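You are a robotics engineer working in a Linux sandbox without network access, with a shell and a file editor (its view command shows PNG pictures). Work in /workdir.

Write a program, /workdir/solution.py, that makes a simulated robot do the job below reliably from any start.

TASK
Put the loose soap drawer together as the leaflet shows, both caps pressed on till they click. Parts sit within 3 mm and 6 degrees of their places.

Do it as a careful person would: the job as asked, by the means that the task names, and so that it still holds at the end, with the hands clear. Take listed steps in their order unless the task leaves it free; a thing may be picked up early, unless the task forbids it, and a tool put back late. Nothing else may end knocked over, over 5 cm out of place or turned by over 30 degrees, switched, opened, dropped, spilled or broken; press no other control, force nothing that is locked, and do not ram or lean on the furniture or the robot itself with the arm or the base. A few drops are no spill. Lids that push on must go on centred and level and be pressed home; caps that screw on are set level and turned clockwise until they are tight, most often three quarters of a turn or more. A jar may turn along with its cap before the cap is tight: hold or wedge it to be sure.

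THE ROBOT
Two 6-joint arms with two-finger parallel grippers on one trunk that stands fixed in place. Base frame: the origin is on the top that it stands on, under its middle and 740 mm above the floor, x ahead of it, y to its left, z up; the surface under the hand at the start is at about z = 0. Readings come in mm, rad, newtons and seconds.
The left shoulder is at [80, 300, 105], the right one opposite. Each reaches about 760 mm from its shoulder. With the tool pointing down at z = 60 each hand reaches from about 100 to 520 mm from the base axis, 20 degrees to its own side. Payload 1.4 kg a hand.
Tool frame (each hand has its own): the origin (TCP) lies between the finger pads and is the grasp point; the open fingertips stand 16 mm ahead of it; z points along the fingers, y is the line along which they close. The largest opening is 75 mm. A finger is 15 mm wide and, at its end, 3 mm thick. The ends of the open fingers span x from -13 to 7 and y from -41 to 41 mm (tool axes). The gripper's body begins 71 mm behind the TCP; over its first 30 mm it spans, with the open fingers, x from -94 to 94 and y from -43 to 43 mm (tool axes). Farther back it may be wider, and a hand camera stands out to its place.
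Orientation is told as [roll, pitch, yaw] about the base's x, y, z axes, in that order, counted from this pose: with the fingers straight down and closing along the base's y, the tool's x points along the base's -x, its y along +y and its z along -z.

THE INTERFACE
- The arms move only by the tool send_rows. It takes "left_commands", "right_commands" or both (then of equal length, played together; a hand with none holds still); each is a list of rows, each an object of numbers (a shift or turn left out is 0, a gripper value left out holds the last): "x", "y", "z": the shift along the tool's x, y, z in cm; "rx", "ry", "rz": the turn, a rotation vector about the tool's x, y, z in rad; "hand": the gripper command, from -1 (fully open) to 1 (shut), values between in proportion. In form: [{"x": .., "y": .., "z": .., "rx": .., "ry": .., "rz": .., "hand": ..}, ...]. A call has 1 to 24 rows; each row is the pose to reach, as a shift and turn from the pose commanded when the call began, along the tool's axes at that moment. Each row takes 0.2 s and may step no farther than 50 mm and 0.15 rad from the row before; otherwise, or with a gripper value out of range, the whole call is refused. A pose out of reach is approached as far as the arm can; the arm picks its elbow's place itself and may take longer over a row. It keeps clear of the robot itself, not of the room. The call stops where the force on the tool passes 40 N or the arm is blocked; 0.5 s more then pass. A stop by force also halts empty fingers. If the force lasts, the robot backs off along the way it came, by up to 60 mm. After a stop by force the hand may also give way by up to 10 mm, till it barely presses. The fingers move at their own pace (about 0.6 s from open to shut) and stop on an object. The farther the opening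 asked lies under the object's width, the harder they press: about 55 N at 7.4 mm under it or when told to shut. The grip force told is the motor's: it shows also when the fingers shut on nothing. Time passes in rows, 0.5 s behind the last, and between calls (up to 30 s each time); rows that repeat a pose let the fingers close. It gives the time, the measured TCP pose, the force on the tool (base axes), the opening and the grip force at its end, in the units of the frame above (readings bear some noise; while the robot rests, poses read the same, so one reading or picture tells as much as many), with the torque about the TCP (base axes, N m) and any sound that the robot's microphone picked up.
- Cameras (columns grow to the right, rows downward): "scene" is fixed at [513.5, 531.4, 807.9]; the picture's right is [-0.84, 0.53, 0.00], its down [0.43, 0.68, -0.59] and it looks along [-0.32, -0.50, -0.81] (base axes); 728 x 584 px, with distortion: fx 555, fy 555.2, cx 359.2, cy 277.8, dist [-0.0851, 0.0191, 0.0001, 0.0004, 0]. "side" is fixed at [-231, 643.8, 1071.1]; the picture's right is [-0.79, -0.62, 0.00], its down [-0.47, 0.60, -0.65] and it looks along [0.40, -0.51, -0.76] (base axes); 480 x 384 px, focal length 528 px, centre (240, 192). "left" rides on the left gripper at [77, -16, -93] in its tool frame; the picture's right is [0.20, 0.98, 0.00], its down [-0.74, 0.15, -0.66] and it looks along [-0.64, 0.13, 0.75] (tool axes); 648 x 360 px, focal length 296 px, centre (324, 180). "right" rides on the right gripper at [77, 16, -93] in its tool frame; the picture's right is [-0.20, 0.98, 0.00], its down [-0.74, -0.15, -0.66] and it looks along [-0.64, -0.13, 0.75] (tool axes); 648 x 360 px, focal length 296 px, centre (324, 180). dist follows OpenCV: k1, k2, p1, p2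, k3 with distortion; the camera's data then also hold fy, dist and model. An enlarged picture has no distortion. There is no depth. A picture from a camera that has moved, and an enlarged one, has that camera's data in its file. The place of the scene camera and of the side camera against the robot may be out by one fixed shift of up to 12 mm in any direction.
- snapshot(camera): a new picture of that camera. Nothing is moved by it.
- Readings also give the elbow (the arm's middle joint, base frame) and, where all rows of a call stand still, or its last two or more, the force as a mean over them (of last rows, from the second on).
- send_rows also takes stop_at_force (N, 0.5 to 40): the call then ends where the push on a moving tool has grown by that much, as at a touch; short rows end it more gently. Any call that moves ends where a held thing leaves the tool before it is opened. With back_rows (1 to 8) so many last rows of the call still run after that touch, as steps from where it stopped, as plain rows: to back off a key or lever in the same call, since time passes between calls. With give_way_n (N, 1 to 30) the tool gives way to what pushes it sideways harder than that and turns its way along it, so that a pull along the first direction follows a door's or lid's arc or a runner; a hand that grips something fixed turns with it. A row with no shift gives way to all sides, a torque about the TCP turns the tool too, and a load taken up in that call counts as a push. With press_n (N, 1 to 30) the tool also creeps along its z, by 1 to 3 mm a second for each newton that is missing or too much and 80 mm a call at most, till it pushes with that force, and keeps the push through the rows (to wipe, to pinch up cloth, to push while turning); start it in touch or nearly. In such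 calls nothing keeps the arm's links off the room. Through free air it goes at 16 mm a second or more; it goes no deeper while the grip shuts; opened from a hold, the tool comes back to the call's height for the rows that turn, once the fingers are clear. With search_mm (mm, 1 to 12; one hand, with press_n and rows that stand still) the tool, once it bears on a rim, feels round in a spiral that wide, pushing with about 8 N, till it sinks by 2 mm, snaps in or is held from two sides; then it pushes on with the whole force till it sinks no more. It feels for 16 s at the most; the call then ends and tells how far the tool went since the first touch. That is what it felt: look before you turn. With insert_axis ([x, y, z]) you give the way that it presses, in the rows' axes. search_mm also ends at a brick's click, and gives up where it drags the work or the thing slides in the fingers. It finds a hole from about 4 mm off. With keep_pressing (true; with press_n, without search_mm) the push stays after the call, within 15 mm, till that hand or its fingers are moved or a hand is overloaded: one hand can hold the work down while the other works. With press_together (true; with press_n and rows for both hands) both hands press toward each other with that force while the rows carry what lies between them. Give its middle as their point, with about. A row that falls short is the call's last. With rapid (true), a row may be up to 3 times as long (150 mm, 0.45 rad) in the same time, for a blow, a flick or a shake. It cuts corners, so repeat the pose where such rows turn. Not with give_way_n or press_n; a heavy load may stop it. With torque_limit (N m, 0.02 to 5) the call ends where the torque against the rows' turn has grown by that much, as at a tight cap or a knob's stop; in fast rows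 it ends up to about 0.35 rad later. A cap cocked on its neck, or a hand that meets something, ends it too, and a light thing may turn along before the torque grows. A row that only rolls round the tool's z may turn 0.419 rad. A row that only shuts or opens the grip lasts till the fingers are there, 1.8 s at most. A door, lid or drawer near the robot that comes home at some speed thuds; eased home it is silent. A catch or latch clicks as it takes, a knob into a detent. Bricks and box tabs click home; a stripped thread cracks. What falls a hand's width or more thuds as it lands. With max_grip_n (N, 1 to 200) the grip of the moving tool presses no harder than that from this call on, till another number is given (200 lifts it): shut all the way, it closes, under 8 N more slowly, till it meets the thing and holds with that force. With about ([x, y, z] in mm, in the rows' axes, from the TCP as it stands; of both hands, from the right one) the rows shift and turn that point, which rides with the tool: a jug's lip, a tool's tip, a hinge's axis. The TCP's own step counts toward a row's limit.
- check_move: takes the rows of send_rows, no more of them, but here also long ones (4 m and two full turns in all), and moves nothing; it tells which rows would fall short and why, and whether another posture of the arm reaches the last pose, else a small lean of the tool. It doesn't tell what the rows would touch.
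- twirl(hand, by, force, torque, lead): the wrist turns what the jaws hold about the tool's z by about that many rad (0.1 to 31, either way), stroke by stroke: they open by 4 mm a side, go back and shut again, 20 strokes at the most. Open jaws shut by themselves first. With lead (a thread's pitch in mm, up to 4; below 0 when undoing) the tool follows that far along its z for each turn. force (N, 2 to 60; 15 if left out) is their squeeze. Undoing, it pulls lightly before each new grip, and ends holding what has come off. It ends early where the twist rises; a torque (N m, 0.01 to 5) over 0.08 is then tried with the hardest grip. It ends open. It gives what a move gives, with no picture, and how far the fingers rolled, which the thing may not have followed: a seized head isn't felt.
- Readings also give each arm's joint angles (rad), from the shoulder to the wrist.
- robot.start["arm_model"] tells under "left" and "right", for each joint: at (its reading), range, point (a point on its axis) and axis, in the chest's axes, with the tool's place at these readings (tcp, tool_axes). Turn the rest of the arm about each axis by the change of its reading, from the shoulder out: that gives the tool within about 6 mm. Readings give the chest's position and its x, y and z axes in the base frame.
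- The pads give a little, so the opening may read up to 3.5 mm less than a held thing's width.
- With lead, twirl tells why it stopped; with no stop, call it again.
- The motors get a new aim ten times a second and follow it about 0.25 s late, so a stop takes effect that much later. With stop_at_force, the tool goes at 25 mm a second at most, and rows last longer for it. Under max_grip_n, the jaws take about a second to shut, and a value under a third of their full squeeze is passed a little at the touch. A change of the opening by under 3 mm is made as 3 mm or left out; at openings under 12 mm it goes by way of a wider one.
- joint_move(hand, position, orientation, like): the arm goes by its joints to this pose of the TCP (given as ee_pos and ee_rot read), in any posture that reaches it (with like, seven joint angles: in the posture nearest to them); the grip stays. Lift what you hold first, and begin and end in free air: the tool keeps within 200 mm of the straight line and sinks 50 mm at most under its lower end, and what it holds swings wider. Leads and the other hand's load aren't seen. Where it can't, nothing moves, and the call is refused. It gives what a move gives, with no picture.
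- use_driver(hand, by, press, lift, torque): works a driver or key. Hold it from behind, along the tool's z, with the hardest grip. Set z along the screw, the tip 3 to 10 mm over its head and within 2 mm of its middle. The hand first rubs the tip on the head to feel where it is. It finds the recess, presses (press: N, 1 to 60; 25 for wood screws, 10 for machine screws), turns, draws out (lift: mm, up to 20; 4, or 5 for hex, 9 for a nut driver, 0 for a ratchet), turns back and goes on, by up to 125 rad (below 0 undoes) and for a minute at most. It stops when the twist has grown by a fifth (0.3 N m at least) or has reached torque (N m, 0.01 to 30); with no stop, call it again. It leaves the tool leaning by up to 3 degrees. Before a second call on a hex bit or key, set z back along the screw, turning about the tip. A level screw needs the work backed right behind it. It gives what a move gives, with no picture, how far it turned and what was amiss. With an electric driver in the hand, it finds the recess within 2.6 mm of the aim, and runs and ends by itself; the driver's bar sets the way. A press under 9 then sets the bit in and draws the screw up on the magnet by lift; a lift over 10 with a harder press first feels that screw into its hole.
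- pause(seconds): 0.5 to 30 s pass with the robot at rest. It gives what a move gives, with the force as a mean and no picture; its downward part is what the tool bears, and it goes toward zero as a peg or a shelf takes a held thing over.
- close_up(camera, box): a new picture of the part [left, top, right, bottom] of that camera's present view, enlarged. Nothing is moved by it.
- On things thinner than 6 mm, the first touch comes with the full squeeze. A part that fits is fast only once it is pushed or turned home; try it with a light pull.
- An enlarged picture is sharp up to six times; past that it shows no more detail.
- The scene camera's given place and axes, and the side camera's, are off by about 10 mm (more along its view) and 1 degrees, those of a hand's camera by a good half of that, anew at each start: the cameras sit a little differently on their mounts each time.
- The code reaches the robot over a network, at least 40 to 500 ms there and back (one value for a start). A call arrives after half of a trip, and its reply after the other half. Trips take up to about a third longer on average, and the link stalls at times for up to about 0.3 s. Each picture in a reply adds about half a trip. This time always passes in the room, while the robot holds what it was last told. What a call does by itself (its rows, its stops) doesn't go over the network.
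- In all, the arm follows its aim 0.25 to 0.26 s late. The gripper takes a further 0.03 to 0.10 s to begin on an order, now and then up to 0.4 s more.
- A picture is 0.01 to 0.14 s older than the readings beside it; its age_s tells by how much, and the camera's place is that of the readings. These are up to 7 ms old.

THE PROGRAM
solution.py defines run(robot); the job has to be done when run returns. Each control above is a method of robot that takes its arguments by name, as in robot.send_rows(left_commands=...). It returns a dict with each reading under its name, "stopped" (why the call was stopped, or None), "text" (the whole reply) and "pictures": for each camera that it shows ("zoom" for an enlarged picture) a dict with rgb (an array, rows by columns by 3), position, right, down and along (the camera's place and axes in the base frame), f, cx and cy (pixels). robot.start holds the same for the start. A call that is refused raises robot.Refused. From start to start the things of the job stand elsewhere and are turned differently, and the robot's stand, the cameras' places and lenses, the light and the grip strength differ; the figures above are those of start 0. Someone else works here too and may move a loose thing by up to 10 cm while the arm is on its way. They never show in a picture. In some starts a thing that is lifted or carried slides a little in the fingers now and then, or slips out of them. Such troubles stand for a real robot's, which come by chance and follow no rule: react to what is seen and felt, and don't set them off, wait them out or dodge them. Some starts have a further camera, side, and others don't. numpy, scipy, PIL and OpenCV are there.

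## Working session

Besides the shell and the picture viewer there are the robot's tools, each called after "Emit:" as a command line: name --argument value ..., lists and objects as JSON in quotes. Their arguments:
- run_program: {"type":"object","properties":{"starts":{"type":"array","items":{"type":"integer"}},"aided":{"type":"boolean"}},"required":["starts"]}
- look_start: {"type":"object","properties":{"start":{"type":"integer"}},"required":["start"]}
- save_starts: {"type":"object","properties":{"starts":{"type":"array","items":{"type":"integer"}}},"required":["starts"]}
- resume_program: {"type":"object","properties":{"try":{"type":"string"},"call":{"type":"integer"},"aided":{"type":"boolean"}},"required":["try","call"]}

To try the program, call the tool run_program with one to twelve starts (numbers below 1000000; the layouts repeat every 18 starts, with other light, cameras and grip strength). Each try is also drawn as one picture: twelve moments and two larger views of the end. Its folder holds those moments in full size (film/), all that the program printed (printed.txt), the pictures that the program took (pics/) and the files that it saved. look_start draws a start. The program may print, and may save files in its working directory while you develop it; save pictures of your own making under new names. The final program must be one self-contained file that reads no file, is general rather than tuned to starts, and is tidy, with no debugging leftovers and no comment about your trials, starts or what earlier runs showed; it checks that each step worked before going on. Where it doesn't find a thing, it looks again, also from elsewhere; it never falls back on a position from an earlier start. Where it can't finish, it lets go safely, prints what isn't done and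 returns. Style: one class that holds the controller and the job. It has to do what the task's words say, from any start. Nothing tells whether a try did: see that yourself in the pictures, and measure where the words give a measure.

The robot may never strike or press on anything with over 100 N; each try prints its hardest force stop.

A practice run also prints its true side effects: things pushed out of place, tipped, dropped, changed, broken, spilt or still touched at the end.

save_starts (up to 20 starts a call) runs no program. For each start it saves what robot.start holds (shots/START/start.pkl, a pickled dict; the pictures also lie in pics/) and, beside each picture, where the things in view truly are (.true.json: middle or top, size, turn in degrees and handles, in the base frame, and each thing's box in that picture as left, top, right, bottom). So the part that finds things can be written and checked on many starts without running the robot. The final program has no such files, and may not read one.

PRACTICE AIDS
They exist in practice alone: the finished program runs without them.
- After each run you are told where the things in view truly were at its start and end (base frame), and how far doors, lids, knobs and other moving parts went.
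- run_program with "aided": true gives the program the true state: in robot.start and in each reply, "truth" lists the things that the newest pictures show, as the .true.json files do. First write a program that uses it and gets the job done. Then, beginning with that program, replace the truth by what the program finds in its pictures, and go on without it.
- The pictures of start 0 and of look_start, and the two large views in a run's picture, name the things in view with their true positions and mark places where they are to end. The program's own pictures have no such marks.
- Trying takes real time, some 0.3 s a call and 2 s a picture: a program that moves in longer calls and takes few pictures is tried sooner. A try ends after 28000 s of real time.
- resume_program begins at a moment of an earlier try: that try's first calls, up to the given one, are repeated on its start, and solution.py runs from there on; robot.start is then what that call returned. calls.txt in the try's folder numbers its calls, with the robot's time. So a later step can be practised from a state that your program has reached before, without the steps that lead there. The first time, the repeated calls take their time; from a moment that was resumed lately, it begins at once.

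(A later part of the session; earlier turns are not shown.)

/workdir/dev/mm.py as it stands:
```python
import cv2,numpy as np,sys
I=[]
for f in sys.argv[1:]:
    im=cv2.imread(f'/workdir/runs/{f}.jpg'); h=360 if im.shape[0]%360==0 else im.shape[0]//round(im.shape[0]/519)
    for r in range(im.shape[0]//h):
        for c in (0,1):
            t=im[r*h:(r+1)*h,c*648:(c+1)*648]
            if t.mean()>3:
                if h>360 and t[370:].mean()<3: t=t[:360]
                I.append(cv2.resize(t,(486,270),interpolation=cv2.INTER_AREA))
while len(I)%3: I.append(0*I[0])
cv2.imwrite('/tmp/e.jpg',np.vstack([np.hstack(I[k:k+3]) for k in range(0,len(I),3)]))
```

Emit:
run_program --starts '[252,253,254,255,256,257,258,259,262,264,265,268]'

```text
start 252: the program ran to its end; ended at 803 s after 439 calls; force stops 0; side effects: none; picture: runs/028_start252/film.png
truly, at the start (base frame, mm): long divider middle [272.0, 226.0, 22.0], turned -88.0 degrees; short divider middle [395.0, 366.0, 40.0], turned -88.0 degrees; liquid gate middle [315.0, 364.0, 40.0], turned -88.0 degrees; softener cup middle [348.0, -78.0, 39.0], turned -78.0 degrees; prewash sieve middle [268.0, -210.0, 38.0], turned 18.0 degrees; level float middle [219.0, 298.0, 23.0], turned 19.0 degrees; drawer front panel middle [452.0, -102.0, 47.0], turned -88.0 degrees; siphon cap middle [403.0, -4.0, 21.0], turned -140.0 degrees; release catch middle [415.0, -142.0, 22.0], turned 147.0 degrees; soap drawer middle [352.0, 114.0, 42.0], turned -88.0 degrees; soap drawer parts board middle [342.0, 115.0, 12.0], turned -88.0 degrees; soap drawer leaflet middle [607.0, 107.0, 133.0], turned -85.0 degrees; small yellow t-shirt middle [264.0, 600.0, 30.0], its own corners (two of the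 hem, then the upper outer ends) [[210.0, 582.0, 1.0], [221.0, 645.0, 1.0], [243.0, 694.0, 1.0], [309.0, 583.0, 1.0]], the middle of its top edge [250.0, 650.0, 33.0], 21% lying open
truly, at the end (base frame, mm): long divider middle [353.0, 103.0, 44.0], turned -88.0 degrees; short divider middle [332.0, 71.0, 44.0], turned 92.0 degrees; liquid gate middle [401.0, 147.0, 44.0], turned 91.0 degrees; softener cup middle [392.0, 72.0, 43.0], turned -88.0 degrees; prewash sieve middle [297.0, 69.0, 42.0], turned 92.0 degrees; level float middle [322.0, 146.0, 27.0], turned -2.0 degrees; drawer front panel middle [254.0, 112.0, 49.0], turned -88.0 degrees; siphon cap middle [417.0, 73.0, 49.0], turned 9.0 degrees; release catch middle [426.0, 149.0, 60.0], turned 150.0 degrees; hand towel middle [115.0, -481.0, 433.0], its own corners [[-6.0, -487.0, 305.0], [233.0, -488.0, 307.0], [230.0, -465.0, 315.0], [-3.0, -476.0, 316.0]], 6% lying open; soap drawer middle [352.0, 115.0, 42.0], turned -88.0 degrees; soap drawer parts board middle [342.0, 115.0, 12.0], turned -88.0 degrees; small yellow t-shirt middle [264.0, 600.0, 30.0], its own corners (two of the hem, then the upper outer ends) [[210.0, 582.0, 1.0], [221.0, 645.0, 1.0], [243.0, 694.0, 1.0], [309.0, 583.0, 1.0]], the middle of its top edge [250.0, 650.0, 33.0], 21% lying open; soap drawer leaflet middle [607.0, 107.0, 133.0], turned -85.0 degrees
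194 the liquid gate has slipped from the left hand
803 The soap drawer is put together.
seated 9 cpu 97

start 253: the program ran to its end; ended at 877 s after 471 calls; force stops 1, the hardest at 40 N; side effects: none; picture: runs/028_start253/film.png
truly, at the start (base frame, mm): long divider middle [274.0, 235.0, 40.0], turned -89.0 degrees; short divider middle [332.0, 341.0, 40.0], turned -89.0 degrees; liquid gate middle [252.0, 340.0, 40.0], turned -89.0 degrees; softener cup middle [247.0, -65.0, 39.0], turned -89.0 degrees; prewash sieve middle [197.0, -227.0, 38.0], turned 34.0 degrees; level float middle [182.0, 289.0, 23.0], turned 114.0 degrees; drawer front panel middle [395.0, -245.0, 46.0], turned -57.0 degrees; siphon cap middle [240.0, -122.0, 21.0], turned 35.0 degrees; release catch middle [199.0, -155.0, 22.0], turned -113.0 degrees; soap drawer leaflet middle [547.0, 124.0, 133.0], turned -90.0 degrees; soap drawer middle [285.0, 90.0, 42.0], turned -89.0 degrees; soap drawer parts board middle [275.0, 90.0, 12.0], turned -89.0 degrees; small yellow t-shirt middle [205.0, 576.0, 30.0], its own corners (two of the hem, then the upper outer ends) [[151.0, 559.0, 1.0], [162.0, 622.0, 1.0], [185.0, 671.0, 1.0], [249.0, 559.0, 1.0]], the middle of its top edge [192.0, 627.0, 33.0], 21% lying open; shower head parts board middle [497.0, 378.0, -198.0], turned -89.0 degrees
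truly, at the end (base frame, mm): long divider middle [286.0, 78.0, 44.0], turned -89.0 degrees; short divider middle [264.0, 47.0, 44.0], turned 91.0 degrees; liquid gate middle [335.0, 122.0, 44.0], turned 91.0 degrees; softener cup middle [324.0, 48.0, 43.0], turned -91.0 degrees; prewash sieve middle [230.0, 45.0, 42.0], turned 91.0 degrees; level float middle [255.0, 122.0, 27.0], turned 86.0 degrees; drawer front panel middle [187.0, 89.0, 49.0], turned -89.0 degrees; siphon cap middle [349.0, 48.0, 49.0], turned 85.0 degrees; release catch middle [360.0, 123.0, 60.0], turned -37.0 degrees; soap drawer middle [285.0, 90.0, 42.0], turned -89.0 degrees; soap drawer parts board middle [275.0, 90.0, 12.0], turned -89.0 degrees; hand towel middle [39.0, -501.0, 433.0], its own corners [[-82.0, -506.0, 305.0], [157.0, -511.0, 307.0], [154.0, -488.0, 315.0], [-79.0, -495.0, 316.0]], 6% lying open; soap drawer leaflet middle [547.0, 124.0, 133.0], turned -90.0 degrees; small yellow t-shirt middle [205.0, 576.0, 30.0], its own corners (two of the hem, then the upper outer ends) [[151.0, 559.0, 1.0], [162.0, 622.0, 1.0], [185.0, 671.0, 1.0], [249.0, 559.0, 1.0]], the middle of its top edge [192.0, 627.0, 33.0], 21% lying open
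876 The soap drawer is put together.
seated 9 cpu 102

start 254: the program ran to its end; ended at 776 s after 460 calls; force stops 0; side effects: none; picture: runs/028_start254/film.png
truly, at the start (base frame, mm): long divider middle [350.0, 124.0, 40.0], turned -97.0 degrees; short divider middle [423.0, 221.0, 40.0], turned -97.0 degrees; liquid gate middle [343.0, 230.0, 40.0], turned -97.0 degrees; softener cup middle [309.0, -181.0, 39.0], turned -42.0 degrees; prewash sieve middle [217.0, -314.0, 38.0], turned -161.0 degrees; level float middle [228.0, 126.0, 23.0], turned -23.0 degrees; drawer front panel middle [421.0, -273.0, 47.0], turned 82.0 degrees; siphon cap middle [393.0, -167.0, 22.0], turned -27.0 degrees; release catch middle [278.0, -363.0, 10.0], turned 59.0 degrees; small yellow t-shirt middle [328.0, 471.0, 30.0], its own corners (two of the hem, then the upper outer ends) [[273.0, 462.0, 1.0], [293.0, 522.0, 1.0], [322.0, 568.0, 1.0], [370.0, 448.0, 1.0]], the middle of its top edge [323.0, 523.0, 33.0], 21% lying open; soap drawer middle [342.0, -21.0, 42.0], turned -97.0 degrees; soap drawer parts board middle [332.0, -20.0, 12.0], turned -97.0 degrees; soap drawer leaflet middle [588.0, -33.0, 133.0], turned -96.0 degrees
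truly, at the end (base frame, mm): long divider middle [342.0, -33.0, 44.0], turned -97.0 degrees; short divider middle [316.0, -61.0, 44.0], turned -97.0 degrees; liquid gate middle [396.0, 4.0, 44.0], turned -97.0 degrees; softener cup middle [375.0, -71.0, 43.0], turned -97.0 degrees; prewash sieve middle [281.0, -58.0, 42.0], turned -97.0 degrees; level float middle [317.0, 14.0, 27.0], turned -28.0 degrees; drawer front panel middle [245.0, -9.0, 49.0], turned -97.0 degrees; siphon cap middle [400.0, -74.0, 49.0], turned -33.0 degrees; release catch middle [421.0, 2.0, 60.0], turned 136.0 degrees; small yellow t-shirt middle [328.0, 471.0, 30.0], its own corners (two of the hem, then the upper outer ends) [[273.0, 462.0, 1.0], [293.0, 522.0, 1.0], [322.0, 568.0, 1.0], [370.0, 448.0, 1.0]], the middle of its top edge [323.0, 523.0, 33.0], 21% lying open; soap drawer middle [343.0, -21.0, 42.0], turned -97.0 degrees; soap drawer parts board middle [332.0, -20.0, 12.0], turned -97.0 degrees; hand towel middle [18.0, -574.0, 433.0], its own corners [[-103.0, -562.0, 305.0], [133.0, -599.0, 307.0], [134.0, -576.0, 315.0], [-98.0, -552.0, 316.0]], 6% lying open; soap drawer leaflet middle [588.0, -33.0, 133.0], turned -96.0 degrees
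151 the liquid gate has slipped from the left hand
683 the front panel has moved
776 The soap drawer is put together.
seated 9 cpu 97

start 255: the program ran to its end; ended at 1026 s after 528 calls; force stops 0; side effects: none; picture: runs/028_start255/film.png
truly, at the start (base frame, mm): long divider middle [332.0, 204.0, 40.0], turned -89.0 degrees; short divider middle [390.0, 310.0, 40.0], turned -89.0 degrees; liquid gate middle [310.0, 308.0, 40.0], turned -89.0 degrees; softener cup middle [309.0, -97.0, 39.0], turned -89.0 degrees; prewash sieve middle [292.0, -284.0, 35.0], turned -100.0 degrees; level float middle [143.0, 254.0, 11.0], turned -157.0 degrees; drawer front panel middle [444.0, -159.0, 47.0], turned -89.0 degrees; siphon cap middle [360.0, -161.0, 33.0], turned -89.0 degrees; release catch middle [260.0, -206.0, 22.0], turned 57.0 degrees; soap drawer middle [346.0, 59.0, 42.0], turned -89.0 degrees; soap drawer parts board middle [336.0, 59.0, 12.0], turned -89.0 degrees; soap drawer leaflet middle [599.0, 90.0, 133.0], turned -92.0 degrees; small yellow t-shirt middle [260.0, 544.0, 30.0], its own corners (two of the hem, then the upper outer ends) [[207.0, 527.0, 1.0], [218.0, 590.0, 1.0], [240.0, 639.0, 1.0], [305.0, 528.0, 1.0]], the middle of its top edge [247.0, 595.0, 33.0], 21% lying open
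truly, at the end (base frame, mm): long divider middle [346.0, 47.0, 44.0], turned -89.0 degrees; short divider middle [324.0, 16.0, 44.0], turned 91.0 degrees; liquid gate middle [395.0, 91.0, 44.0], turned 91.0 degrees; softener cup middle [383.0, 16.0, 43.0], turned -89.0 degrees; prewash sieve middle [289.0, 15.0, 42.0], turned 91.0 degrees; level float middle [315.0, 91.0, 27.0], turned -11.0 degrees; drawer front panel middle [247.0, 57.0, 49.0], turned -89.0 degrees; siphon cap middle [408.0, 17.0, 49.0], turned 113.0 degrees; release catch middle [420.0, 93.0, 60.0], turned 135.0 degrees; soap drawer middle [346.0, 59.0, 42.0], turned -89.0 degrees; small yellow t-shirt middle [260.0, 544.0, 30.0], its own corners (two of the hem, then the upper outer ends) [[207.0, 527.0, 1.0], [218.0, 590.0, 1.0], [240.0, 639.0, 1.0], [305.0, 528.0, 1.0]], the middle of its top edge [247.0, 595.0, 33.0], 21% lying open; soap drawer parts board middle [336.0, 59.0, 12.0], turned -89.0 degrees; soap drawer leaflet middle [599.0, 90.0, 133.0], turned -92.0 degrees
169 the liquid gate has slipped from the left hand
474 the siphon cap has slipped from the right hand
878 the front panel has slipped from the right hand
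1026 The soap drawer is put together.
seated 9 cpu 112

start 256: the program ran to its end; ended at 710 s after 381 calls; force stops 0; side effects: none; picture: runs/028_start256/film.png
truly, at the start (base frame, mm): long divider middle [295.0, 140.0, 40.0], turned -83.0 degrees; short divider middle [341.0, 252.0, 40.0], turned -83.0 degrees; liquid gate middle [261.0, 242.0, 40.0], turned -83.0 degrees; softener cup middle [268.0, -182.0, 39.0], turned 6.0 degrees; prewash sieve middle [309.0, -318.0, 38.0], turned 1.0 degrees; level float middle [116.0, 173.0, 11.0], turned 62.0 degrees; drawer front panel middle [445.0, -208.0, 47.0], turned -83.0 degrees; siphon cap middle [362.0, -219.0, 33.0], turned -83.0 degrees; release catch middle [395.0, -274.0, 22.0], turned 53.0 degrees; soap drawer middle [324.0, -2.0, 42.0], turned -83.0 degrees; soap drawer parts board middle [314.0, -3.0, 12.0], turned -83.0 degrees; soap drawer leaflet middle [585.0, -21.0, 133.0], turned -84.0 degrees
truly, at the end (base frame, mm): long divider middle [325.0, -13.0, 44.0], turned -82.0 degrees; short divider middle [307.0, -47.0, 44.0], turned -82.0 degrees; liquid gate middle [369.0, 36.0, 44.0], turned -82.0 degrees; softener cup middle [367.0, -41.0, 43.0], turned -83.0 degrees; prewash sieve middle [273.0, -53.0, 42.0], turned 98.0 degrees; level float middle [290.0, 26.0, 27.0], turned 101.0 degrees; drawer front panel middle [226.0, -14.0, 49.0], turned -82.0 degrees; siphon cap middle [392.0, -38.0, 49.0], turned -76.0 degrees; release catch middle [394.0, 40.0, 60.0], turned 47.0 degrees; small yellow t-shirt middle [186.0, 471.0, 30.0], its own corners (two of the hem, then the upper outer ends) [[135.0, 448.0, 1.0], [139.0, 512.0, 1.0], [156.0, 563.0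, 1.0], [233.0, 459.0, 1.0]], the middle of its top edge [168.0, 520.0, 33.0], 21% lying open; hand towel middle [148.0, -619.0, 433.0], its own corners [[29.0, -637.0, 305.0], [266.0, -614.0, 307.0], [261.0, -591.0, 315.0], [31.0, -626.0, 316.0]], 6% lying open; soap drawer middle [324.0, -2.0, 42.0], turned -82.0 degrees; soap drawer parts board middle [314.0, -3.0, 12.0], turned -83.0 degrees; soap drawer leaflet middle [585.0, -21.0, 133.0], turned -84.0 degrees
710 The soap drawer is put together.
seated 9 cpu 82

start 257: the program ran to its end; ended at 754 s after 397 calls; force stops 0; side effects: none; picture: runs/028_start257/film.png
truly, at the start (base frame, mm): long divider middle [342.0, 150.0, 40.0], turned -80.0 degrees; short divider middle [383.0, 264.0, 40.0], turned -80.0 degrees; liquid gate middle [304.0, 250.0, 40.0], turned -80.0 degrees; softener cup middle [381.0, -170.0, 39.0], turned -158.0 degrees; prewash sieve middle [387.0, -303.0, 38.0], turned 154.0 degrees; level float middle [207.0, 298.0, 23.0], turned -160.0 degrees; drawer front panel middle [508.0, -191.0, 47.0], turned -80.0 degrees; siphon cap middle [451.0, -143.0, 22.0], turned -24.0 degrees; release catch middle [454.0, -218.0, 22.0], turned -94.0 degrees; small yellow t-shirt middle [219.0, 475.0, 30.0], its own corners (two of the hem, then the upper outer ends) [[168.0, 450.0, 1.0], [170.0, 514.0, 1.0], [184.0, 566.0, 1.0], [266.0, 466.0, 1.0]], the middle of its top edge [198.0, 524.0, 33.0], 21% lying open; soap drawer middle [377.0, 9.0, 42.0], turned -80.0 degrees; soap drawer parts board middle [368.0, 7.0, 12.0], turned -80.0 degrees; soap drawer leaflet middle [635.0, 34.0, 133.0], turned -79.0 degrees; shower head parts board middle [539.0, 327.0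, -198.0], turned -80.0 degrees
truly, at the end (base frame, mm): long divider middle [379.0, -3.0, 44.0], turned -80.0 degrees; short divider middle [363.0, -37.0, 44.0], turned -79.0 degrees; liquid gate middle [421.0, 48.0, 44.0], turned -80.0 degrees; softener cup middle [424.0, -30.0, 43.0], turned -80.0 degrees; prewash sieve middle [329.0, -45.0, 42.0], turned -80.0 degrees; level float middle [343.0, 35.0, 27.0], turned 176.0 degrees; drawer front panel middle [280.0, -8.0, 49.0], turned -80.0 degrees; siphon cap middle [448.0, -25.0, 49.0], turned -18.0 degrees; release catch middle [446.0, 53.0, 60.0], turned -145.0 degrees; small yellow t-shirt middle [219.0, 475.0, 30.0], its own corners (two of the hem, then the upper outer ends) [[168.0, 450.0, 1.0], [170.0, 514.0, 1.0], [184.0, 566.0, 1.0], [266.0, 466.0, 1.0]], the middle of its top edge [198.0, 524.0, 33.0], 21% lying open; hand towel middle [230.0, -615.0, 433.0], its own corners [[111.0, -639.0, 305.0], [348.0, -605.0, 307.0], [342.0, -583.0, 315.0], [113.0, -628.0, 316.0]], 6% lying open; soap drawer middle [378.0, 9.0, 42.0], turned -80.0 degrees; soap drawer parts board middle [368.0, 7.0, 12.0], turned -80.0 degrees
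754 The soap drawer is put together.
seated 9 cpu 82

start 258: the program ran to its end; ended at 760 s after 434 calls; force stops 0; side effects: none; picture: runs/028_start258/film.png
truly, at the start (base frame, mm): long divider middle [341.0, 167.0, 40.0], turned -82.0 degrees; short divider middle [385.0, 279.0, 40.0], turned -82.0 degrees; liquid gate middle [305.0, 268.0, 40.0], turned -82.0 degrees; softener cup middle [355.0, -135.0, 39.0], turned -82.0 degrees; prewash sieve middle [420.0, -281.0, 38.0], turned 7.0 degrees; level float middle [184.0, 137.0, 11.0], turned -78.0 degrees; drawer front panel middle [496.0, -179.0, 47.0], turned -82.0 degrees; siphon cap middle [429.0, -184.0, 22.0], turned -41.0 degrees; release catch middle [366.0, -328.0, 9.0], turned -168.0 degrees; small yellow t-shirt middle [226.0, 495.0, 30.0], its own corners (two of the hem, then the upper outer ends) [[175.0, 471.0, 1.0], [178.0, 535.0, 1.0], [194.0, 587.0, 1.0], [273.0, 484.0, 1.0]], the middle of its top edge [207.0, 544.0, 33.0], 21% lying open; soap drawer middle [372.0, 25.0, 42.0], turned -82.0 degrees; soap drawer parts board middle [362.0, 23.0, 12.0], turned -82.0 degrees; soap drawer leaflet middle [620.0, 52.0, 133.0], turned -85.0 degrees; shower head body middle [536.0, 337.0, -169.0], turned -82.0 degrees; shower head parts board middle [543.0, 338.0, -198.0], turned -82.0 degrees; spray plate middle [610.0, 191.0, -194.0], turned -82.0 degrees
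truly, at the end (base frame, mm): long divider middle [373.0, 12.0, 44.0], turned -82.0 degrees; short divider middle [356.0, -22.0, 44.0], turned -82.0 degrees; liquid gate middle [417.0, 63.0, 44.0], turned -82.0 degrees; softener cup middle [417.0, -15.0, 43.0], turned -82.0 degrees; prewash sieve middle [322.0, -28.0, 42.0], turned 98.0 degrees; level float middle [338.0, 52.0, 27.0], turned -118.0 degrees; drawer front panel middle [274.0, 10.0, 49.0], turned -82.0 degrees; siphon cap middle [442.0, -11.0, 49.0], turned -67.0 degrees; release catch middle [442.0, 67.0, 60.0], turned -25.0 degrees; small yellow t-shirt middle [226.0, 495.0, 30.0], its own corners (two of the hem, then the upper outer ends) [[175.0, 471.0, 1.0], [178.0, 535.0, 1.0], [194.0, 587.0, 1.0], [273.0, 484.0, 1.0]], the middle of its top edge [207.0, 544.0, 33.0], 21% lying open; soap drawer middle [372.0, 24.0, 42.0], turned -82.0 degrees; soap drawer parts board middle [362.0, 23.0, 12.0], turned -82.0 degrees
760 The soap drawer is put together.
seated 9 cpu 102

start 259: the program ran to its end; ended at 968 s after 552 calls; force stops 0; side effects: none; picture: runs/028_start259/film.png
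truly, at the start (base frame, mm): long divider middle [368.0, 75.0, 24.0], turned -103.0 degrees; short divider middle [449.0, 179.0, 40.0], turned -103.0 degrees; liquid gate middle [371.0, 198.0, 40.0], turned -103.0 degrees; softener cup middle [226.0, -193.0, 39.0], turned -177.0 degrees; prewash sieve middle [231.0, -349.0, 38.0], turned 99.0 degrees; level float middle [222.0, 216.0, 11.0], turned 64.0 degrees; drawer front panel middle [383.0, -288.0, 47.0], turned -103.0 degrees; siphon cap middle [288.0, -238.0, 21.0], turned 170.0 degrees; release catch middle [412.0, -365.0, 9.0], turned -108.0 degrees; small yellow t-shirt middle [382.0, 439.0, 30.0], its own corners (two of the hem, then the upper outer ends) [[326.0, 435.0, 1.0], [352.0, 493.0, 1.0], [386.0, 536.0, 1.0], [421.0, 411.0, 1.0]], the middle of its top edge [382.0, 491.0, 33.0], 21% lying open; soap drawer middle [343.0, -53.0, 42.0], turned -103.0 degrees; soap drawer leaflet middle [590.0, -89.0, 133.0], turned -104.0 degrees; soap drawer parts board middle [333.0, -50.0, 12.0], turned -103.0 degrees
truly, at the end (base frame, mm): long divider middle [340.0, -64.0, 44.0], turned -103.0 degrees; short divider middle [312.0, -89.0, 44.0], turned -103.0 degrees; liquid gate middle [398.0, -34.0, 44.0], turned -104.0 degrees; softener cup middle [370.0, -106.0, 43.0], turned -103.0 degrees; prewash sieve middle [278.0, -82.0, 42.0], turned 76.0 degrees; level float middle [321.0, -14.0, 27.0], turned 63.0 degrees; drawer front panel middle [247.0, -30.0, 49.0], turned -103.0 degrees; siphon cap middle [394.0, -112.0, 49.0], turned -11.0 degrees; release catch middle [423.0, -39.0, 60.0], turned 20.0 degrees; small yellow t-shirt middle [382.0, 439.0, 30.0], its own corners (two of the hem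, then the upper outer ends) [[326.0, 435.0, 1.0], [352.0, 493.0, 1.0], [386.0, 536.0, 1.0], [421.0, 411.0, 1.0]], the middle of its top edge [382.0, 491.0, 33.0], 21% lying open; soap drawer middle [343.0, -53.0, 42.0], turned -103.0 degrees; soap drawer parts board middle [333.0, -50.0, 12.0], turned -103.0 degrees; soap drawer leaflet middle [590.0, -89.0, 133.0], turned -104.0 degrees
142 the long divider has slipped from the right hand
863 the front panel has slipped from the right hand
968 The soap drawer is put together.
seated 9 cpu 136

start 262: the program ran to its end; ended at 944 s after 451 calls; force stops 0; side effects: none; picture: runs/028_start262/film.png
truly, at the start (base frame, mm): long divider middle [352.0, 152.0, 40.0], turned -91.0 degrees; short divider middle [413.0, 256.0, 40.0], turned -91.0 degrees; liquid gate middle [333.0, 257.0, 40.0], turned -91.0 degrees; softener cup middle [354.0, -166.0, 39.0], turned -14.0 degrees; prewash sieve middle [285.0, -267.0, 38.0], turned -91.0 degrees; level float middle [201.0, 294.0, 11.0], turned 120.0 degrees; drawer front panel middle [449.0, -215.0, 47.0], turned -91.0 degrees; siphon cap middle [262.0, -208.0, 22.0], turned -20.0 degrees; release catch middle [499.0, -275.0, 9.0], turned 91.0 degrees; small yellow t-shirt middle [293.0, 495.0, 30.0], its own corners (two of the hem, then the upper outer ends) [[238.0, 479.0, 1.0], [252.0, 542.0, 1.0], [276.0, 591.0, 1.0], [337.0, 476.0, 1.0]], the middle of its top edge [282.0, 546.0, 33.0], 21% lying open; soap drawer middle [359.0, 7.0, 42.0], turned -91.0 degrees; soap drawer parts board middle [349.0, 7.0, 12.0], turned -91.0 degrees; soap drawer leaflet middle [622.0, -8.0, 133.0], turned -90.0 degrees
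truly, at the end (base frame, mm): long divider middle [359.0, -5.0, 44.0], turned -91.0 degrees; short divider middle [337.0, -36.0, 44.0], turned -91.0 degrees; liquid gate middle [410.0, 37.0, 44.0], turned -91.0 degrees; softener cup middle [398.0, -39.0, 43.0], turned -91.0 degrees; prewash sieve middle [302.0, -36.0, 42.0], turned -91.0 degrees; level float middle [331.0, 39.0, 27.0], turned 167.0 degrees; drawer front panel middle [261.0, 8.0, 49.0], turned -91.0 degrees; siphon cap middle [423.0, -39.0, 49.0], turned -20.0 degrees; release catch middle [435.0, 37.0, 60.0], turned 54.0 degrees; small yellow t-shirt middle [293.0, 495.0, 30.0], its own corners (two of the hem, then the upper outer ends) [[238.0, 479.0, 1.0], [252.0, 542.0, 1.0], [276.0, 591.0, 1.0], [337.0, 476.0, 1.0]], the middle of its top edge [282.0, 546.0, 33.0], 21% lying open; hand towel middle [96.0, -578.0, 433.0], its own corners [[-25.0, -579.0, 305.0], [213.0, -590.0, 307.0], [212.0, -567.0, 315.0], [-22.0, -568.0, 316.0]], 6% lying open; soap drawer middle [360.0, 7.0, 42.0], turned -91.0 degrees; soap drawer parts board middle [349.0, 7.0, 12.0], turned -91.0 degrees
625 the release catch has slipped from the right hand
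944 The soap drawer is put together.
seated 9 cpu 117

start 264: the program ran to its end; ended at 769 s after 449 calls; force stops 0; side effects: none; picture: runs/028_start264/film.png
truly, at the start (base frame, mm): long divider middle [502.0, 295.0, 18.0], turned -110.0 degrees; short divider middle [458.0, 339.0, 40.0], turned -96.0 degrees; liquid gate middle [378.0, 348.0, 40.0], turned -96.0 degrees; softener cup middle [273.0, -49.0, 39.0], turned 93.0 degrees; prewash sieve middle [260.0, -237.0, 34.0], turned 87.0 degrees; level float middle [228.0, 319.0, 11.0], turned -100.0 degrees; drawer front panel middle [469.0, -149.0, 47.0], turned -97.0 degrees; siphon cap middle [408.0, -66.0, 21.0], turned -119.0 degrees; release catch middle [352.0, -247.0, 9.0], turned 172.0 degrees; soap drawer middle [380.0, 96.0, 42.0], turned -96.0 degrees; soap drawer parts board middle [370.0, 97.0, 12.0], turned -96.0 degrees; small yellow t-shirt middle [361.0, 589.0, 30.0], its own corners (two of the hem, then the upper outer ends) [[305.0, 578.0, 1.0], [324.0, 639.0, 1.0], [353.0, 686.0, 1.0], [403.0, 566.0, 1.0]], the middle of its top edge [354.0, 641.0, 33.0], 21% lying open; soap drawer leaflet middle [637.0, 65.0, 133.0], turned -96.0 degrees
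truly, at the end (base frame, mm): long divider middle [379.0, 85.0, 44.0], turned -96.0 degrees; short divider middle [354.0, 56.0, 44.0], turned 84.0 degrees; liquid gate middle [433.0, 121.0, 44.0], turned 84.0 degrees; softener cup middle [413.0, 49.0, 43.0], turned -96.0 degrees; prewash sieve middle [320.0, 60.0, 42.0], turned -97.0 degrees; level float middle [355.0, 132.0, 27.0], turned -120.0 degrees; drawer front panel middle [282.0, 108.0, 49.0], turned -96.0 degrees; siphon cap middle [438.0, 46.0, 49.0], turned 55.0 degrees; release catch middle [458.0, 120.0, 60.0], turned 162.0 degrees; hand towel middle [62.0, -460.0, 433.0], its own corners [[-59.0, -450.0, 305.0], [178.0, -484.0, 307.0], [178.0, -461.0, 315.0], [-54.0, -439.0, 316.0]], 6% lying open; soap drawer middle [380.0, 96.0, 42.0], turned -96.0 degrees; soap drawer parts board middle [370.0, 97.0, 12.0], turned -96.0 degrees; small yellow t-shirt middle [361.0, 589.0, 30.0], its own corners (two of the hem, then the upper outer ends) [[305.0, 578.0, 1.0], [324.0, 639.0, 1.0], [353.0, 686.0, 1.0], [403.0, 566.0, 1.0]], the middle of its top edge [354.0, 641.0, 33.0], 21% lying open
769 The soap drawer is put together.
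seated 9 cpu 98

start 265: the program ran to its end; ended at 916 s after 435 calls; force stops 0; side effects: none; picture: runs/028_start265/film.png
truly, at the start (base frame, mm): long divider middle [355.0, 214.0, 40.0], turned -174.0 degrees; short divider middle [383.0, 268.0, 40.0], turned -87.0 degrees; liquid gate middle [303.0, 265.0, 40.0], turned -87.0 degrees; softener cup middle [259.0, -145.0, 39.0], turned 158.0 degrees; prewash sieve middle [266.0, -266.0, 38.0], turned 137.0 degrees; level float middle [137.0, 284.0, 11.0], turned -68.0 degrees; drawer front panel middle [448.0, -199.0, 47.0], turned -87.0 degrees; siphon cap middle [407.0, -102.0, 21.0], turned -61.0 degrees; release catch middle [449.0, -350.0, 10.0], turned 125.0 degrees; soap drawer leaflet middle [592.0, 108.0, 133.0], turned -89.0 degrees; small yellow t-shirt middle [247.0, 499.0, 30.0], its own corners (two of the hem, then the upper outer ends) [[194.0, 481.0, 1.0], [203.0, 544.0, 1.0], [225.0, 594.0, 1.0], [292.0, 484.0, 1.0]], the middle of its top edge [233.0, 550.0, 33.0], 21% lying open; soap drawer middle [344.0, 16.0, 42.0], turned -87.0 degrees; soap drawer parts board middle [334.0, 16.0, 12.0], turned -87.0 degrees; shower head parts board middle [546.0, 311.0, -198.0], turned -87.0 degrees
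truly, at the end (base frame, mm): long divider middle [345.0, 5.0, 44.0], turned -87.0 degrees; short divider middle [324.0, -27.0, 44.0], turned -87.0 degrees; liquid gate middle [393.0, 50.0, 44.0], turned -87.0 degrees; softener cup middle [383.0, -26.0, 43.0], turned -88.0 degrees; prewash sieve middle [287.0, -30.0, 42.0], turned 93.0 degrees; level float middle [313.0, 47.0, 27.0], turned 97.0 degrees; drawer front panel middle [246.0, 11.0, 49.0], turned -87.0 degrees; siphon cap middle [408.0, -25.0, 49.0], turned -138.0 degrees; release catch middle [418.0, 52.0, 60.0], turned 55.0 degrees; small yellow t-shirt middle [247.0, 499.0, 30.0], its own corners (two of the hem, then the upper outer ends) [[194.0, 481.0, 1.0], [203.0, 544.0, 1.0], [225.0, 594.0, 1.0], [292.0, 484.0, 1.0]], the middle of its top edge [233.0, 550.0, 33.0], 21% lying open; hand towel middle [118.0, -583.0, 433.0], its own corners [[-3.0, -592.0, 305.0], [236.0, -589.0, 307.0], [232.0, -566.0, 315.0], [-1.0, -581.0, 316.0]], 6% lying open; soap drawer middle [344.0, 16.0, 42.0], turned -87.0 degrees; soap drawer parts board middle [334.0, 16.0, 12.0], turned -87.0 degrees; soap drawer leaflet middle [592.0, 108.0, 133.0], turned -89.0 degrees
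916 The soap drawer is put together.
seated 9 cpu 133

start 268: the program ran to its end; ended at 839 s after 418 calls; force stops 0; side effects: none; picture: runs/028_start268/film.png
truly, at the start (base frame, mm): long divider middle [315.0, 217.0, 40.0], turned -80.0 degrees; short divider middle [355.0, 331.0, 40.0], turned -80.0 degrees; liquid gate middle [277.0, 317.0, 40.0], turned -80.0 degrees; softener cup middle [394.0, -64.0, 39.0], turned 78.0 degrees; prewash sieve middle [316.0, -241.0, 38.0], turned 118.0 degrees; level float middle [139.0, 191.0, 11.0], turned 0.0 degrees; drawer front panel middle [511.0, -221.0, 47.0], turned -169.0 degrees; siphon cap middle [281.0, -53.0, 22.0], turned 18.0 degrees; release catch middle [379.0, -185.0, 22.0], turned 158.0 degrees; soap drawer middle [351.0, 77.0, 42.0], turned -80.0 degrees; soap drawer parts board middle [341.0, 75.0, 12.0], turned -80.0 degrees; soap drawer leaflet middle [591.0, 113.0, 133.0], turned -79.0 degrees; small yellow t-shirt middle [190.0, 542.0, 30.0], its own corners (two of the hem, then the upper outer ends) [[140.0, 517.0, 1.0], [141.0, 581.0, 1.0], [155.0, 633.0, 1.0], [237.0, 533.0, 1.0]], the middle of its top edge [169.0, 591.0, 33.0], 21% lying open; shower head parts board middle [511.0, 395.0, -198.0], turned -80.0 degrees; peg carousel parts board middle [221.0, 343.0, -177.0], turned -80.0 degrees; hand towel middle [206.0, -548.0, 433.0], its own corners [[87.0, -572.0, 305.0], [324.0, -537.0, 307.0], [317.0, -515.0, 315.0], [89.0, -561.0, 316.0]], 6% lying open
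truly, at the end (base frame, mm): long divider middle [352.0, 65.0, 44.0], turned -80.0 degrees; short divider middle [336.0, 31.0, 44.0], turned -80.0 degrees; liquid gate middle [394.0, 116.0, 44.0], turned -80.0 degrees; softener cup middle [395.0, 39.0, 43.0], turned -80.0 degrees; prewash sieve middle [302.0, 24.0, 42.0], turned 100.0 degrees; level float middle [315.0, 103.0, 27.0], turned 36.0 degrees; drawer front panel middle [253.0, 59.0, 49.0], turned -80.0 degrees; siphon cap middle [419.0, 43.0, 49.0], turned 86.0 degrees; release catch middle [419.0, 121.0, 60.0], turned -140.0 degrees; hand towel middle [206.0, -548.0, 433.0], its own corners [[87.0, -572.0, 305.0], [324.0, -537.0, 307.0], [317.0, -515.0, 315.0], [89.0, -561.0, 316.0]], 6% lying open; soap drawer middle [350.0, 76.0, 42.0], turned -80.0 degrees; soap drawer parts board middle [341.0, 75.0, 12.0], turned -80.0 degrees; small yellow t-shirt middle [190.0, 542.0, 30.0], its own corners (two of the hem, then the upper outer ends) [[140.0, 517.0, 1.0], [141.0, 581.0, 1.0], [155.0, 633.0, 1.0], [237.0, 533.0, 1.0]], the middle of its top edge [169.0, 591.0, 33.0], 21% lying open; soap drawer leaflet middle [591.0, 113.0, 133.0], turned -79.0 degrees
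839 The soap drawer is put together.
seated 9 cpu 90
```

```bash
cd /workdir && cp -r src dev/src_028 && grep -n "glide" runs/028_start253/log.txt | grep -i "40 N\|passed\|force on" | head; grep -n "TEXT" runs/028_start253/log.txt | cut -c1-260 | head -12; grep -n "i[0-9]* liquid gate\|i[0-9]* short div\|i[0-9]* prewash" runs/028_start25[2457]/log.txt | cut -c1-120; ls dev/*.png dev/*.jpg /tmp/*leaf* 2>/dev/null | head
```

```text
181: 472.1#245    glide r [ 0.8 -0.2 -4.4] [-0.3  0.2 -0.1] F [-1.3 -0.6  1.3] [ 62.9 -43.5  39.5][ 0.2 -0.3 59.9] {'touching': True, 'stop_at_force': 8} stopped in row 7 (right hand): the force on the tool changed by as muc
198: 500.8#267    glide r [ -0.2  -1.6 -15.5] [-0.6  0.5 -0.1] F [-1.2 -2.2  0.3] [ 63.1 -42.9  17.4][ 0.1 -0.4 59.9] {'pace': 2.5, 'touching': True, 'stop_at_force': 16} stopped in row 6 (right hand): the force on the tool changed by as muc
262: 634.4#341    glide l [-0.8  0.2 -4.1] [-0.  0. -0.] F [-1.1  0.2 -0.3] [75.9 31.8 46.1][ 0. -0.  0.] {'touching': True, 'stop_at_force': 8} stopped in row 5 (left hand): the force on the tool changed by as much
269: 645.1#349    glide l [  0.4  -0.1 -14.7] [ 0.2  0.3 -0. ] F [-1.8  1.   1.8] [75.2 31.9 38.5][-0.2 -0.2 -0.2] {'pace': 2.5, 'touching': True, 'stop_at_force': 16} stopped in row 7 (left hand): the force on the tool changed by as much
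272: 647.8#350    glide l [  0.4  -0.7 -22.2] [0.2 0.3 0.3] F [-2.4  0.5 15.1] [74.9 32.6 36.3][-0.3 -0.6 -0.5] {'pace': 2.5, 'touching': True, 'stop_at_force': 30} stopped in row 9 (left hand): the force on the tool changed by as much
327: 771.3#414   glide r [ 0.2  1.  -5.4] [ 0.4 -0.  -0.1] F [-1.5  0.9  0.7] [ -26.8 -157.6    4.4][-0.3  0.3 64.7] {'touching': True, 'stop_at_force': 5} stopped in row 7 (right hand): the force on the tool changed by as muc
328: 772.7#415   glide r [ 0.7  0.7 -4.9] [ 0.1  0.2 -0.2] F [ 0.3 -1.  -0.5] [ -27.  -157.     3.9][-0.2 -0.1 64.8] {'touching': True, 'stop_at_force': 9} stopped in row 3 (right hand): the force on the tool changed by as muc
200: 500.8#268     TEXT ['heard: snap']
203: 504.4#269    TEXT ['stops so far: 1, the hardest at 40 N']
271: 645.1#350     TEXT ['heard: snap']
runs/028_start252/log.txt:50: 171.9#77   i9 liquid gate 0.84/237 lead 40
runs/028_start252/log.txt:68: 197.2#91   i12 liquid gate 0.80/83 lead 15
runs/028_start252/log.txt:71: 207.7#97   i13 liquid gate 0.99/259 lead 41
runs/028_start252/log.txt:105: 275.1#140   i19 short divider 0.91/219 lead 26
runs/028_start252/log.txt:214: 512.1#273   i39 prewash sieve 0.71/270 lead 67
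runs/028_start254/log.txt:35: 135.4#67   i7 liquid gate 0.80/255 lead 27
runs/028_start254/log.txt:54: 162.9#82   i10 liquid gate 0.62/90 lead 1
runs/028_start254/log.txt:57: 173.2#88   i11 liquid gate 0.80/292 lead 20
runs/028_start254/log.txt:103: 254.4#144   i20 short divider 0.96/187 lead 25
runs/028_start254/log.txt:229: 491.2#296   i42 prewash sieve 0.78/281 lead 96
runs/028_start254/log.txt:260: 548.7#330   i48 prewash sieve 0.76/149 lead 32
runs/028_start255/log.txt:66: 143.5#66   i7 liquid gate 0.86/238 lead 73
runs/028_start255/log.txt:95: 179.6#82   i10 liquid gate 0.58/125 lead 1
runs/028_start255/log.txt:100: 190.6#88   i11 liquid gate 0.65/254 lead 10
runs/028_start255/log.txt:104: 201.0#92   i12 liquid gate 0.69/387 lead 14
runs/028_start255/log.txt:175: 291.1#143   i20 short divider 0.99/183 lead 27
runs/028_start255/log.txt:227: 359.9#180   i26 short divider 0.89/132 lead 16
runs/028_start255/log.txt:409: 597.2#308   i45 prewash sieve 0.84/285 lead 107
runs/028_start257/log.txt:37: 151.6#70   i7 liquid gate 0.98/208 lead 18
runs/028_start257/log.txt:68: 210.7#107   i13 short divider 0.94/208 lead 18
runs/028_start257/log.txt:178: 456.3#237   i33 prewash sieve 0.81/283 lead 100
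```

```bash
cd /workdir && sed -n '176,208p;262,278p' runs/028_start253/log.txt | cut -c1-200; sed -n '266,271p' runs/028_start253/calls.txt | cut -c1-400; cd dev; python mm.py 028_start252/m9 028_start252/m13 028_start254/m7 028_start257/m7 028_start252/m19 028_start257/m13 028_start252/m39 028_start257/m33
```

```text
 463.2#241   m33 ri le sc  0.79/168 moved 0.4 [ 63.9 -42.7  49. ][-0.1 -0.3 59.8] [0.86, 0.9, 0.89]
 463.2#241   lower
 466.9#242    glide r [ 1.3 -0.5  0.7] [-0.1 -0.  -0.2] F [-0.1  0.2 -0.8] [ 62.2 -43.3  41.8][ 0.1  0.  60. ] {'stop_at_force': 8} 
 468.5#243    glide r [0.5 2.1 2. ] [ 0.2 -0.1  0.1] F [0.5 1.3 0.6] [ 63.  -46.2  40.5][-0.1  0.3 59.6] {'stop_at_force': 8} 
 470.1#244    glide r [-0.5 -0.1 -0.7] [-0.2  0.1  0.1] F [-0.4 -1.5 -0.5] [ 64.1 -43.7  43.2][ 0.2 -0.2 59.6] {'stop_at_force': 8} 
 472.1#245    glide r [ 0.8 -0.2 -4.4] [-0.3  0.2 -0.1] F [-1.3 -0.6  1.3] [ 62.9 -43.5  39.5][ 0.2 -0.3 59.9] {'touching': True, 'stop_at_force': 8} stopped in row 7 (right hand): the force on the to
 473.7#246    glide r [-0.5  1.   1.3] [ 0.2 -0.1  0.1] F [-0.9 -1.3 -0.6] [ 63.3 -44.6  42.1][ 0.1 -0.1 59.7]  
 473.7#249    m34 ri le sc  0.73/164 moved 1.0 [ 63.8 -45.1  41.5][ 0.2 -0.7 59.7] [0.84, 0.88, 0.87]
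 477.0#250    glide r [ 1.3 -0.3 -1.1] [-0.1 -0.  -0. ] F [-1.5 -1.7  0.5] [ 62.3 -43.5  43.6][ 0.1  0.1 59.8] {'stop_at_force': 8} 
 478.6#251    glide r [0.3 0.7 1. ] [ 0.1 -0.2 -0. ] F [-0.2  2.2  0.6] [ 63.1 -44.6  41.6][ 0.   0.3 59.8] {'stop_at_force': 8} 
 480.7#252    glide r [ 0.1 -0.1 -3.1] [ 0.2 -0.1  0. ] F [-0.1  0.3  2. ] [ 63.4 -44.   38.1][-0.2  0.2 59.7] {'touching': True, 'stop_at_force': 10} 
 482.3#253    glide r [-0.4 -0.1  0.2] [-0.1  0.2 -0.1] F [0.3 0.1 0. ] [ 63.9 -43.8  41.9][-0.2 -0.  59.8]  
 482.3#256    m35 ri le sc  0.72/169 moved 1.1 [ 65.  -43.9  41.7][-0.2 -0.1 59.8] [0.85, 0.88, 0.86]
 485.6#257    glide r [-0.3 -1.  -2.2] [-0.  0. -0.] F [-0.8 -1.1 -0.9] [ 63.9 -42.9  44.7][ 0.   0.  59.7] {'stop_at_force': 8} 
 487.1#258    glide r [-0.5  0.8  0.7] [-0.  -0.1  0.2] F [1.4 1.5 0.5] [ 63.9 -44.7  41.8][ 0.   0.2 59.6] {'stop_at_force': 8} 
 489.3#259    glide r [ 0.1 -0.8 -2.9] [ 0.  -0.1  0. ] F [-0.3 -0.1  2.1] [ 63.5 -43.2  37.9][-0.   0.1 59.7] {'touching': True, 'stop_at_force': 12} 
 491.0#260    glide r [-1.3 -1.2 -1.4] [-0.2  0.4 -0.1] F [-1.8 -1.5  1. ] [ 65.  -41.9  43.3][-0.  -0.3 59.8]  
 491.0#263    m36 ri le sc  0.76/169 moved 0.9 [ 65.1 -42.5  43.9][-0.1 -0.3 59.8] [0.83, 0.89, 0.86]
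 494.3#264    glide r [-0.1 -0.5 -1. ] [0.  0.1 0. ] F [-1.3 -1.7  0.1] [ 63.8 -43.5  43.5][-0.1 -0.  59.7] {'stop_at_force': 8} 
 496.7#265    glide r [0.5 0.8 2. ] [ 0.1 -0.2  0.1] F [ 0.9  0.9 -0.1] [ 63.  -44.8  33.1][ 0.   0.3 59.7] {'touching': True, 'stop_at_force': 14} 
 498.9#266    glide r [0.9 0.9 1.2] [ 0.2 -0.1  0. ] F [0.3 1.2 0.2] [ 62.6 -44.9  18.4][-0.1  0.3 59.7] {'touching': True, 'stop_at_force': 14} 
 498.9#266   push
 500.8#267    glide r [ -0.2  -1.6 -15.5] [-0.6  0.5 -0.1] F [-1.2 -2.2  0.3] [ 63.1 -42.9  17.4][ 0.1 -0.4 59.9] {'pace': 2.5, 'touching': True, 'stop_at_force': 16} stopped in row 6 (right hand): th
 500.8#267   push
 500.8#268     TEXT ['heard: snap']
 504.4#268    glide r [  1.4   2.4 -14.2] [-0.   0.   0.1] F [-4.  -3.8 29.5] [ 61.7 -45.3   6.2][ 0.2 -0.5 59.8] {'pace': 2.5, 'touching': True, 'stop_at_force': 30} 
 504.4#268   let_go
 504.4#269    TEXT ['stops so far: 1, the hardest at 40 N']
 507.8#270    glide r [-0.1  0.5  3.3] [ 0.3 -0.2 -0.1] F [-0.1 -0.3 -0.2]   
 507.8#273   m37 ri le sc  0.75/203 moved 1.0 [ 63.9 -43.1  15.9][-0.3 -1.  59.7] [0.68, 0.84, 0.79]
 513.9#275   glance r 0.91/110 [-0.1  0.7  0. ]
 522.4#279   glance r 0.86/267 [-0.   0.5  0.9]
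 522.4#280   i38 prewash sieve 0.70/302 lead 60
 634.4#341    glide l [-0.8  0.2 -4.1] [-0.  0. -0.] F [-1.1  0.2 -0.3] [75.9 31.8 46.1][ 0. -0.  0.] {'touching': True, 'stop_at_force': 8} stopped in row 5 (left hand): the force on the tool changed
 636.0#342    glide l [ 0.3 -0.   0.6] [-0.   0.   0.1] F [ 0.2  0.5 -0.7] [75.6 31.9 49.5][ 0.  -0.  -0.1]  
 636.0#345    m49 le sc ri  0.82/133 moved 0.9 [75.9 32.2 48.8][ 0.1 -0.1 -0.1] [0.82, 0.78, 0.8]
 639.3#346    glide l [-0.  -0.   0.6] [-0.1 -0.1 -0.1] F [0.1 0.1 0.1] [75.  32.1 48.9][0.1 0.1 0.1] {'stop_at_force': 8} 
 641.5#347    glide l [0.2 0.3 0.8] [ 0.  -0.2  0. ] F [ 0.1  0.3 -0.2] [74.7 31.7 41.2][-0.   0.2 -0. ] {'touching': True, 'stop_at_force': 10} 
 643.0#348    glide l [-0.5  0.1 -1.6] [-0.1 -0.1  0.3] F [-1.8  1.  -0.1] [75.5 31.9 43.1][ 0.1  0.1 -0.3] {'touching': True, 'stop_at_force': 10} 
 643.0#348   push
 645.1#349    glide l [  0.4  -0.1 -14.7] [ 0.2  0.3 -0. ] F [-1.8  1.   1.8] [75.2 31.9 38.5][-0.2 -0.2 -0.2] {'pace': 2.5, 'touching': True, 'stop_at_force': 16} stopped in row 7 (left hand): the fo
 645.1#349   push
 645.1#350     TEXT ['heard: snap']
 647.8#350    glide l [  0.4  -0.7 -22.2] [0.2 0.3 0.3] F [-2.4  0.5 15.1] [74.9 32.6 36.3][-0.3 -0.6 -0.5] {'pace': 2.5, 'touching': True, 'stop_at_force': 30} stopped in row 9 (left hand): the force
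 647.8#350   let_go
 651.7#352    glide l [ 1.1 -1.3  7.3] [-0.7 -1.1 -0. ] F [ 0.5 -0.5 -0.8]   
 651.7#355   m50 le ri si  0.84/189 moved 0.5 [75.  32.4 38.1][-0.1  0.3 -0. ] [0.84, 0.76, 0.79]
 658.2#357   glance l 0.90/205 [ 0.7 -0.2  0.2]
 668.3#361   glance l 0.85/191 [ 1.  -0.2  0.3]
 668.3#362   i51 level float 0.84/225 lead inf
266 498.9 s send_rows
267 500.8 s send_rows
268 504.4 s send_rows
269 505.4 s send_rows
270 507.8 s send_rows
271 508.1 s close_up
```

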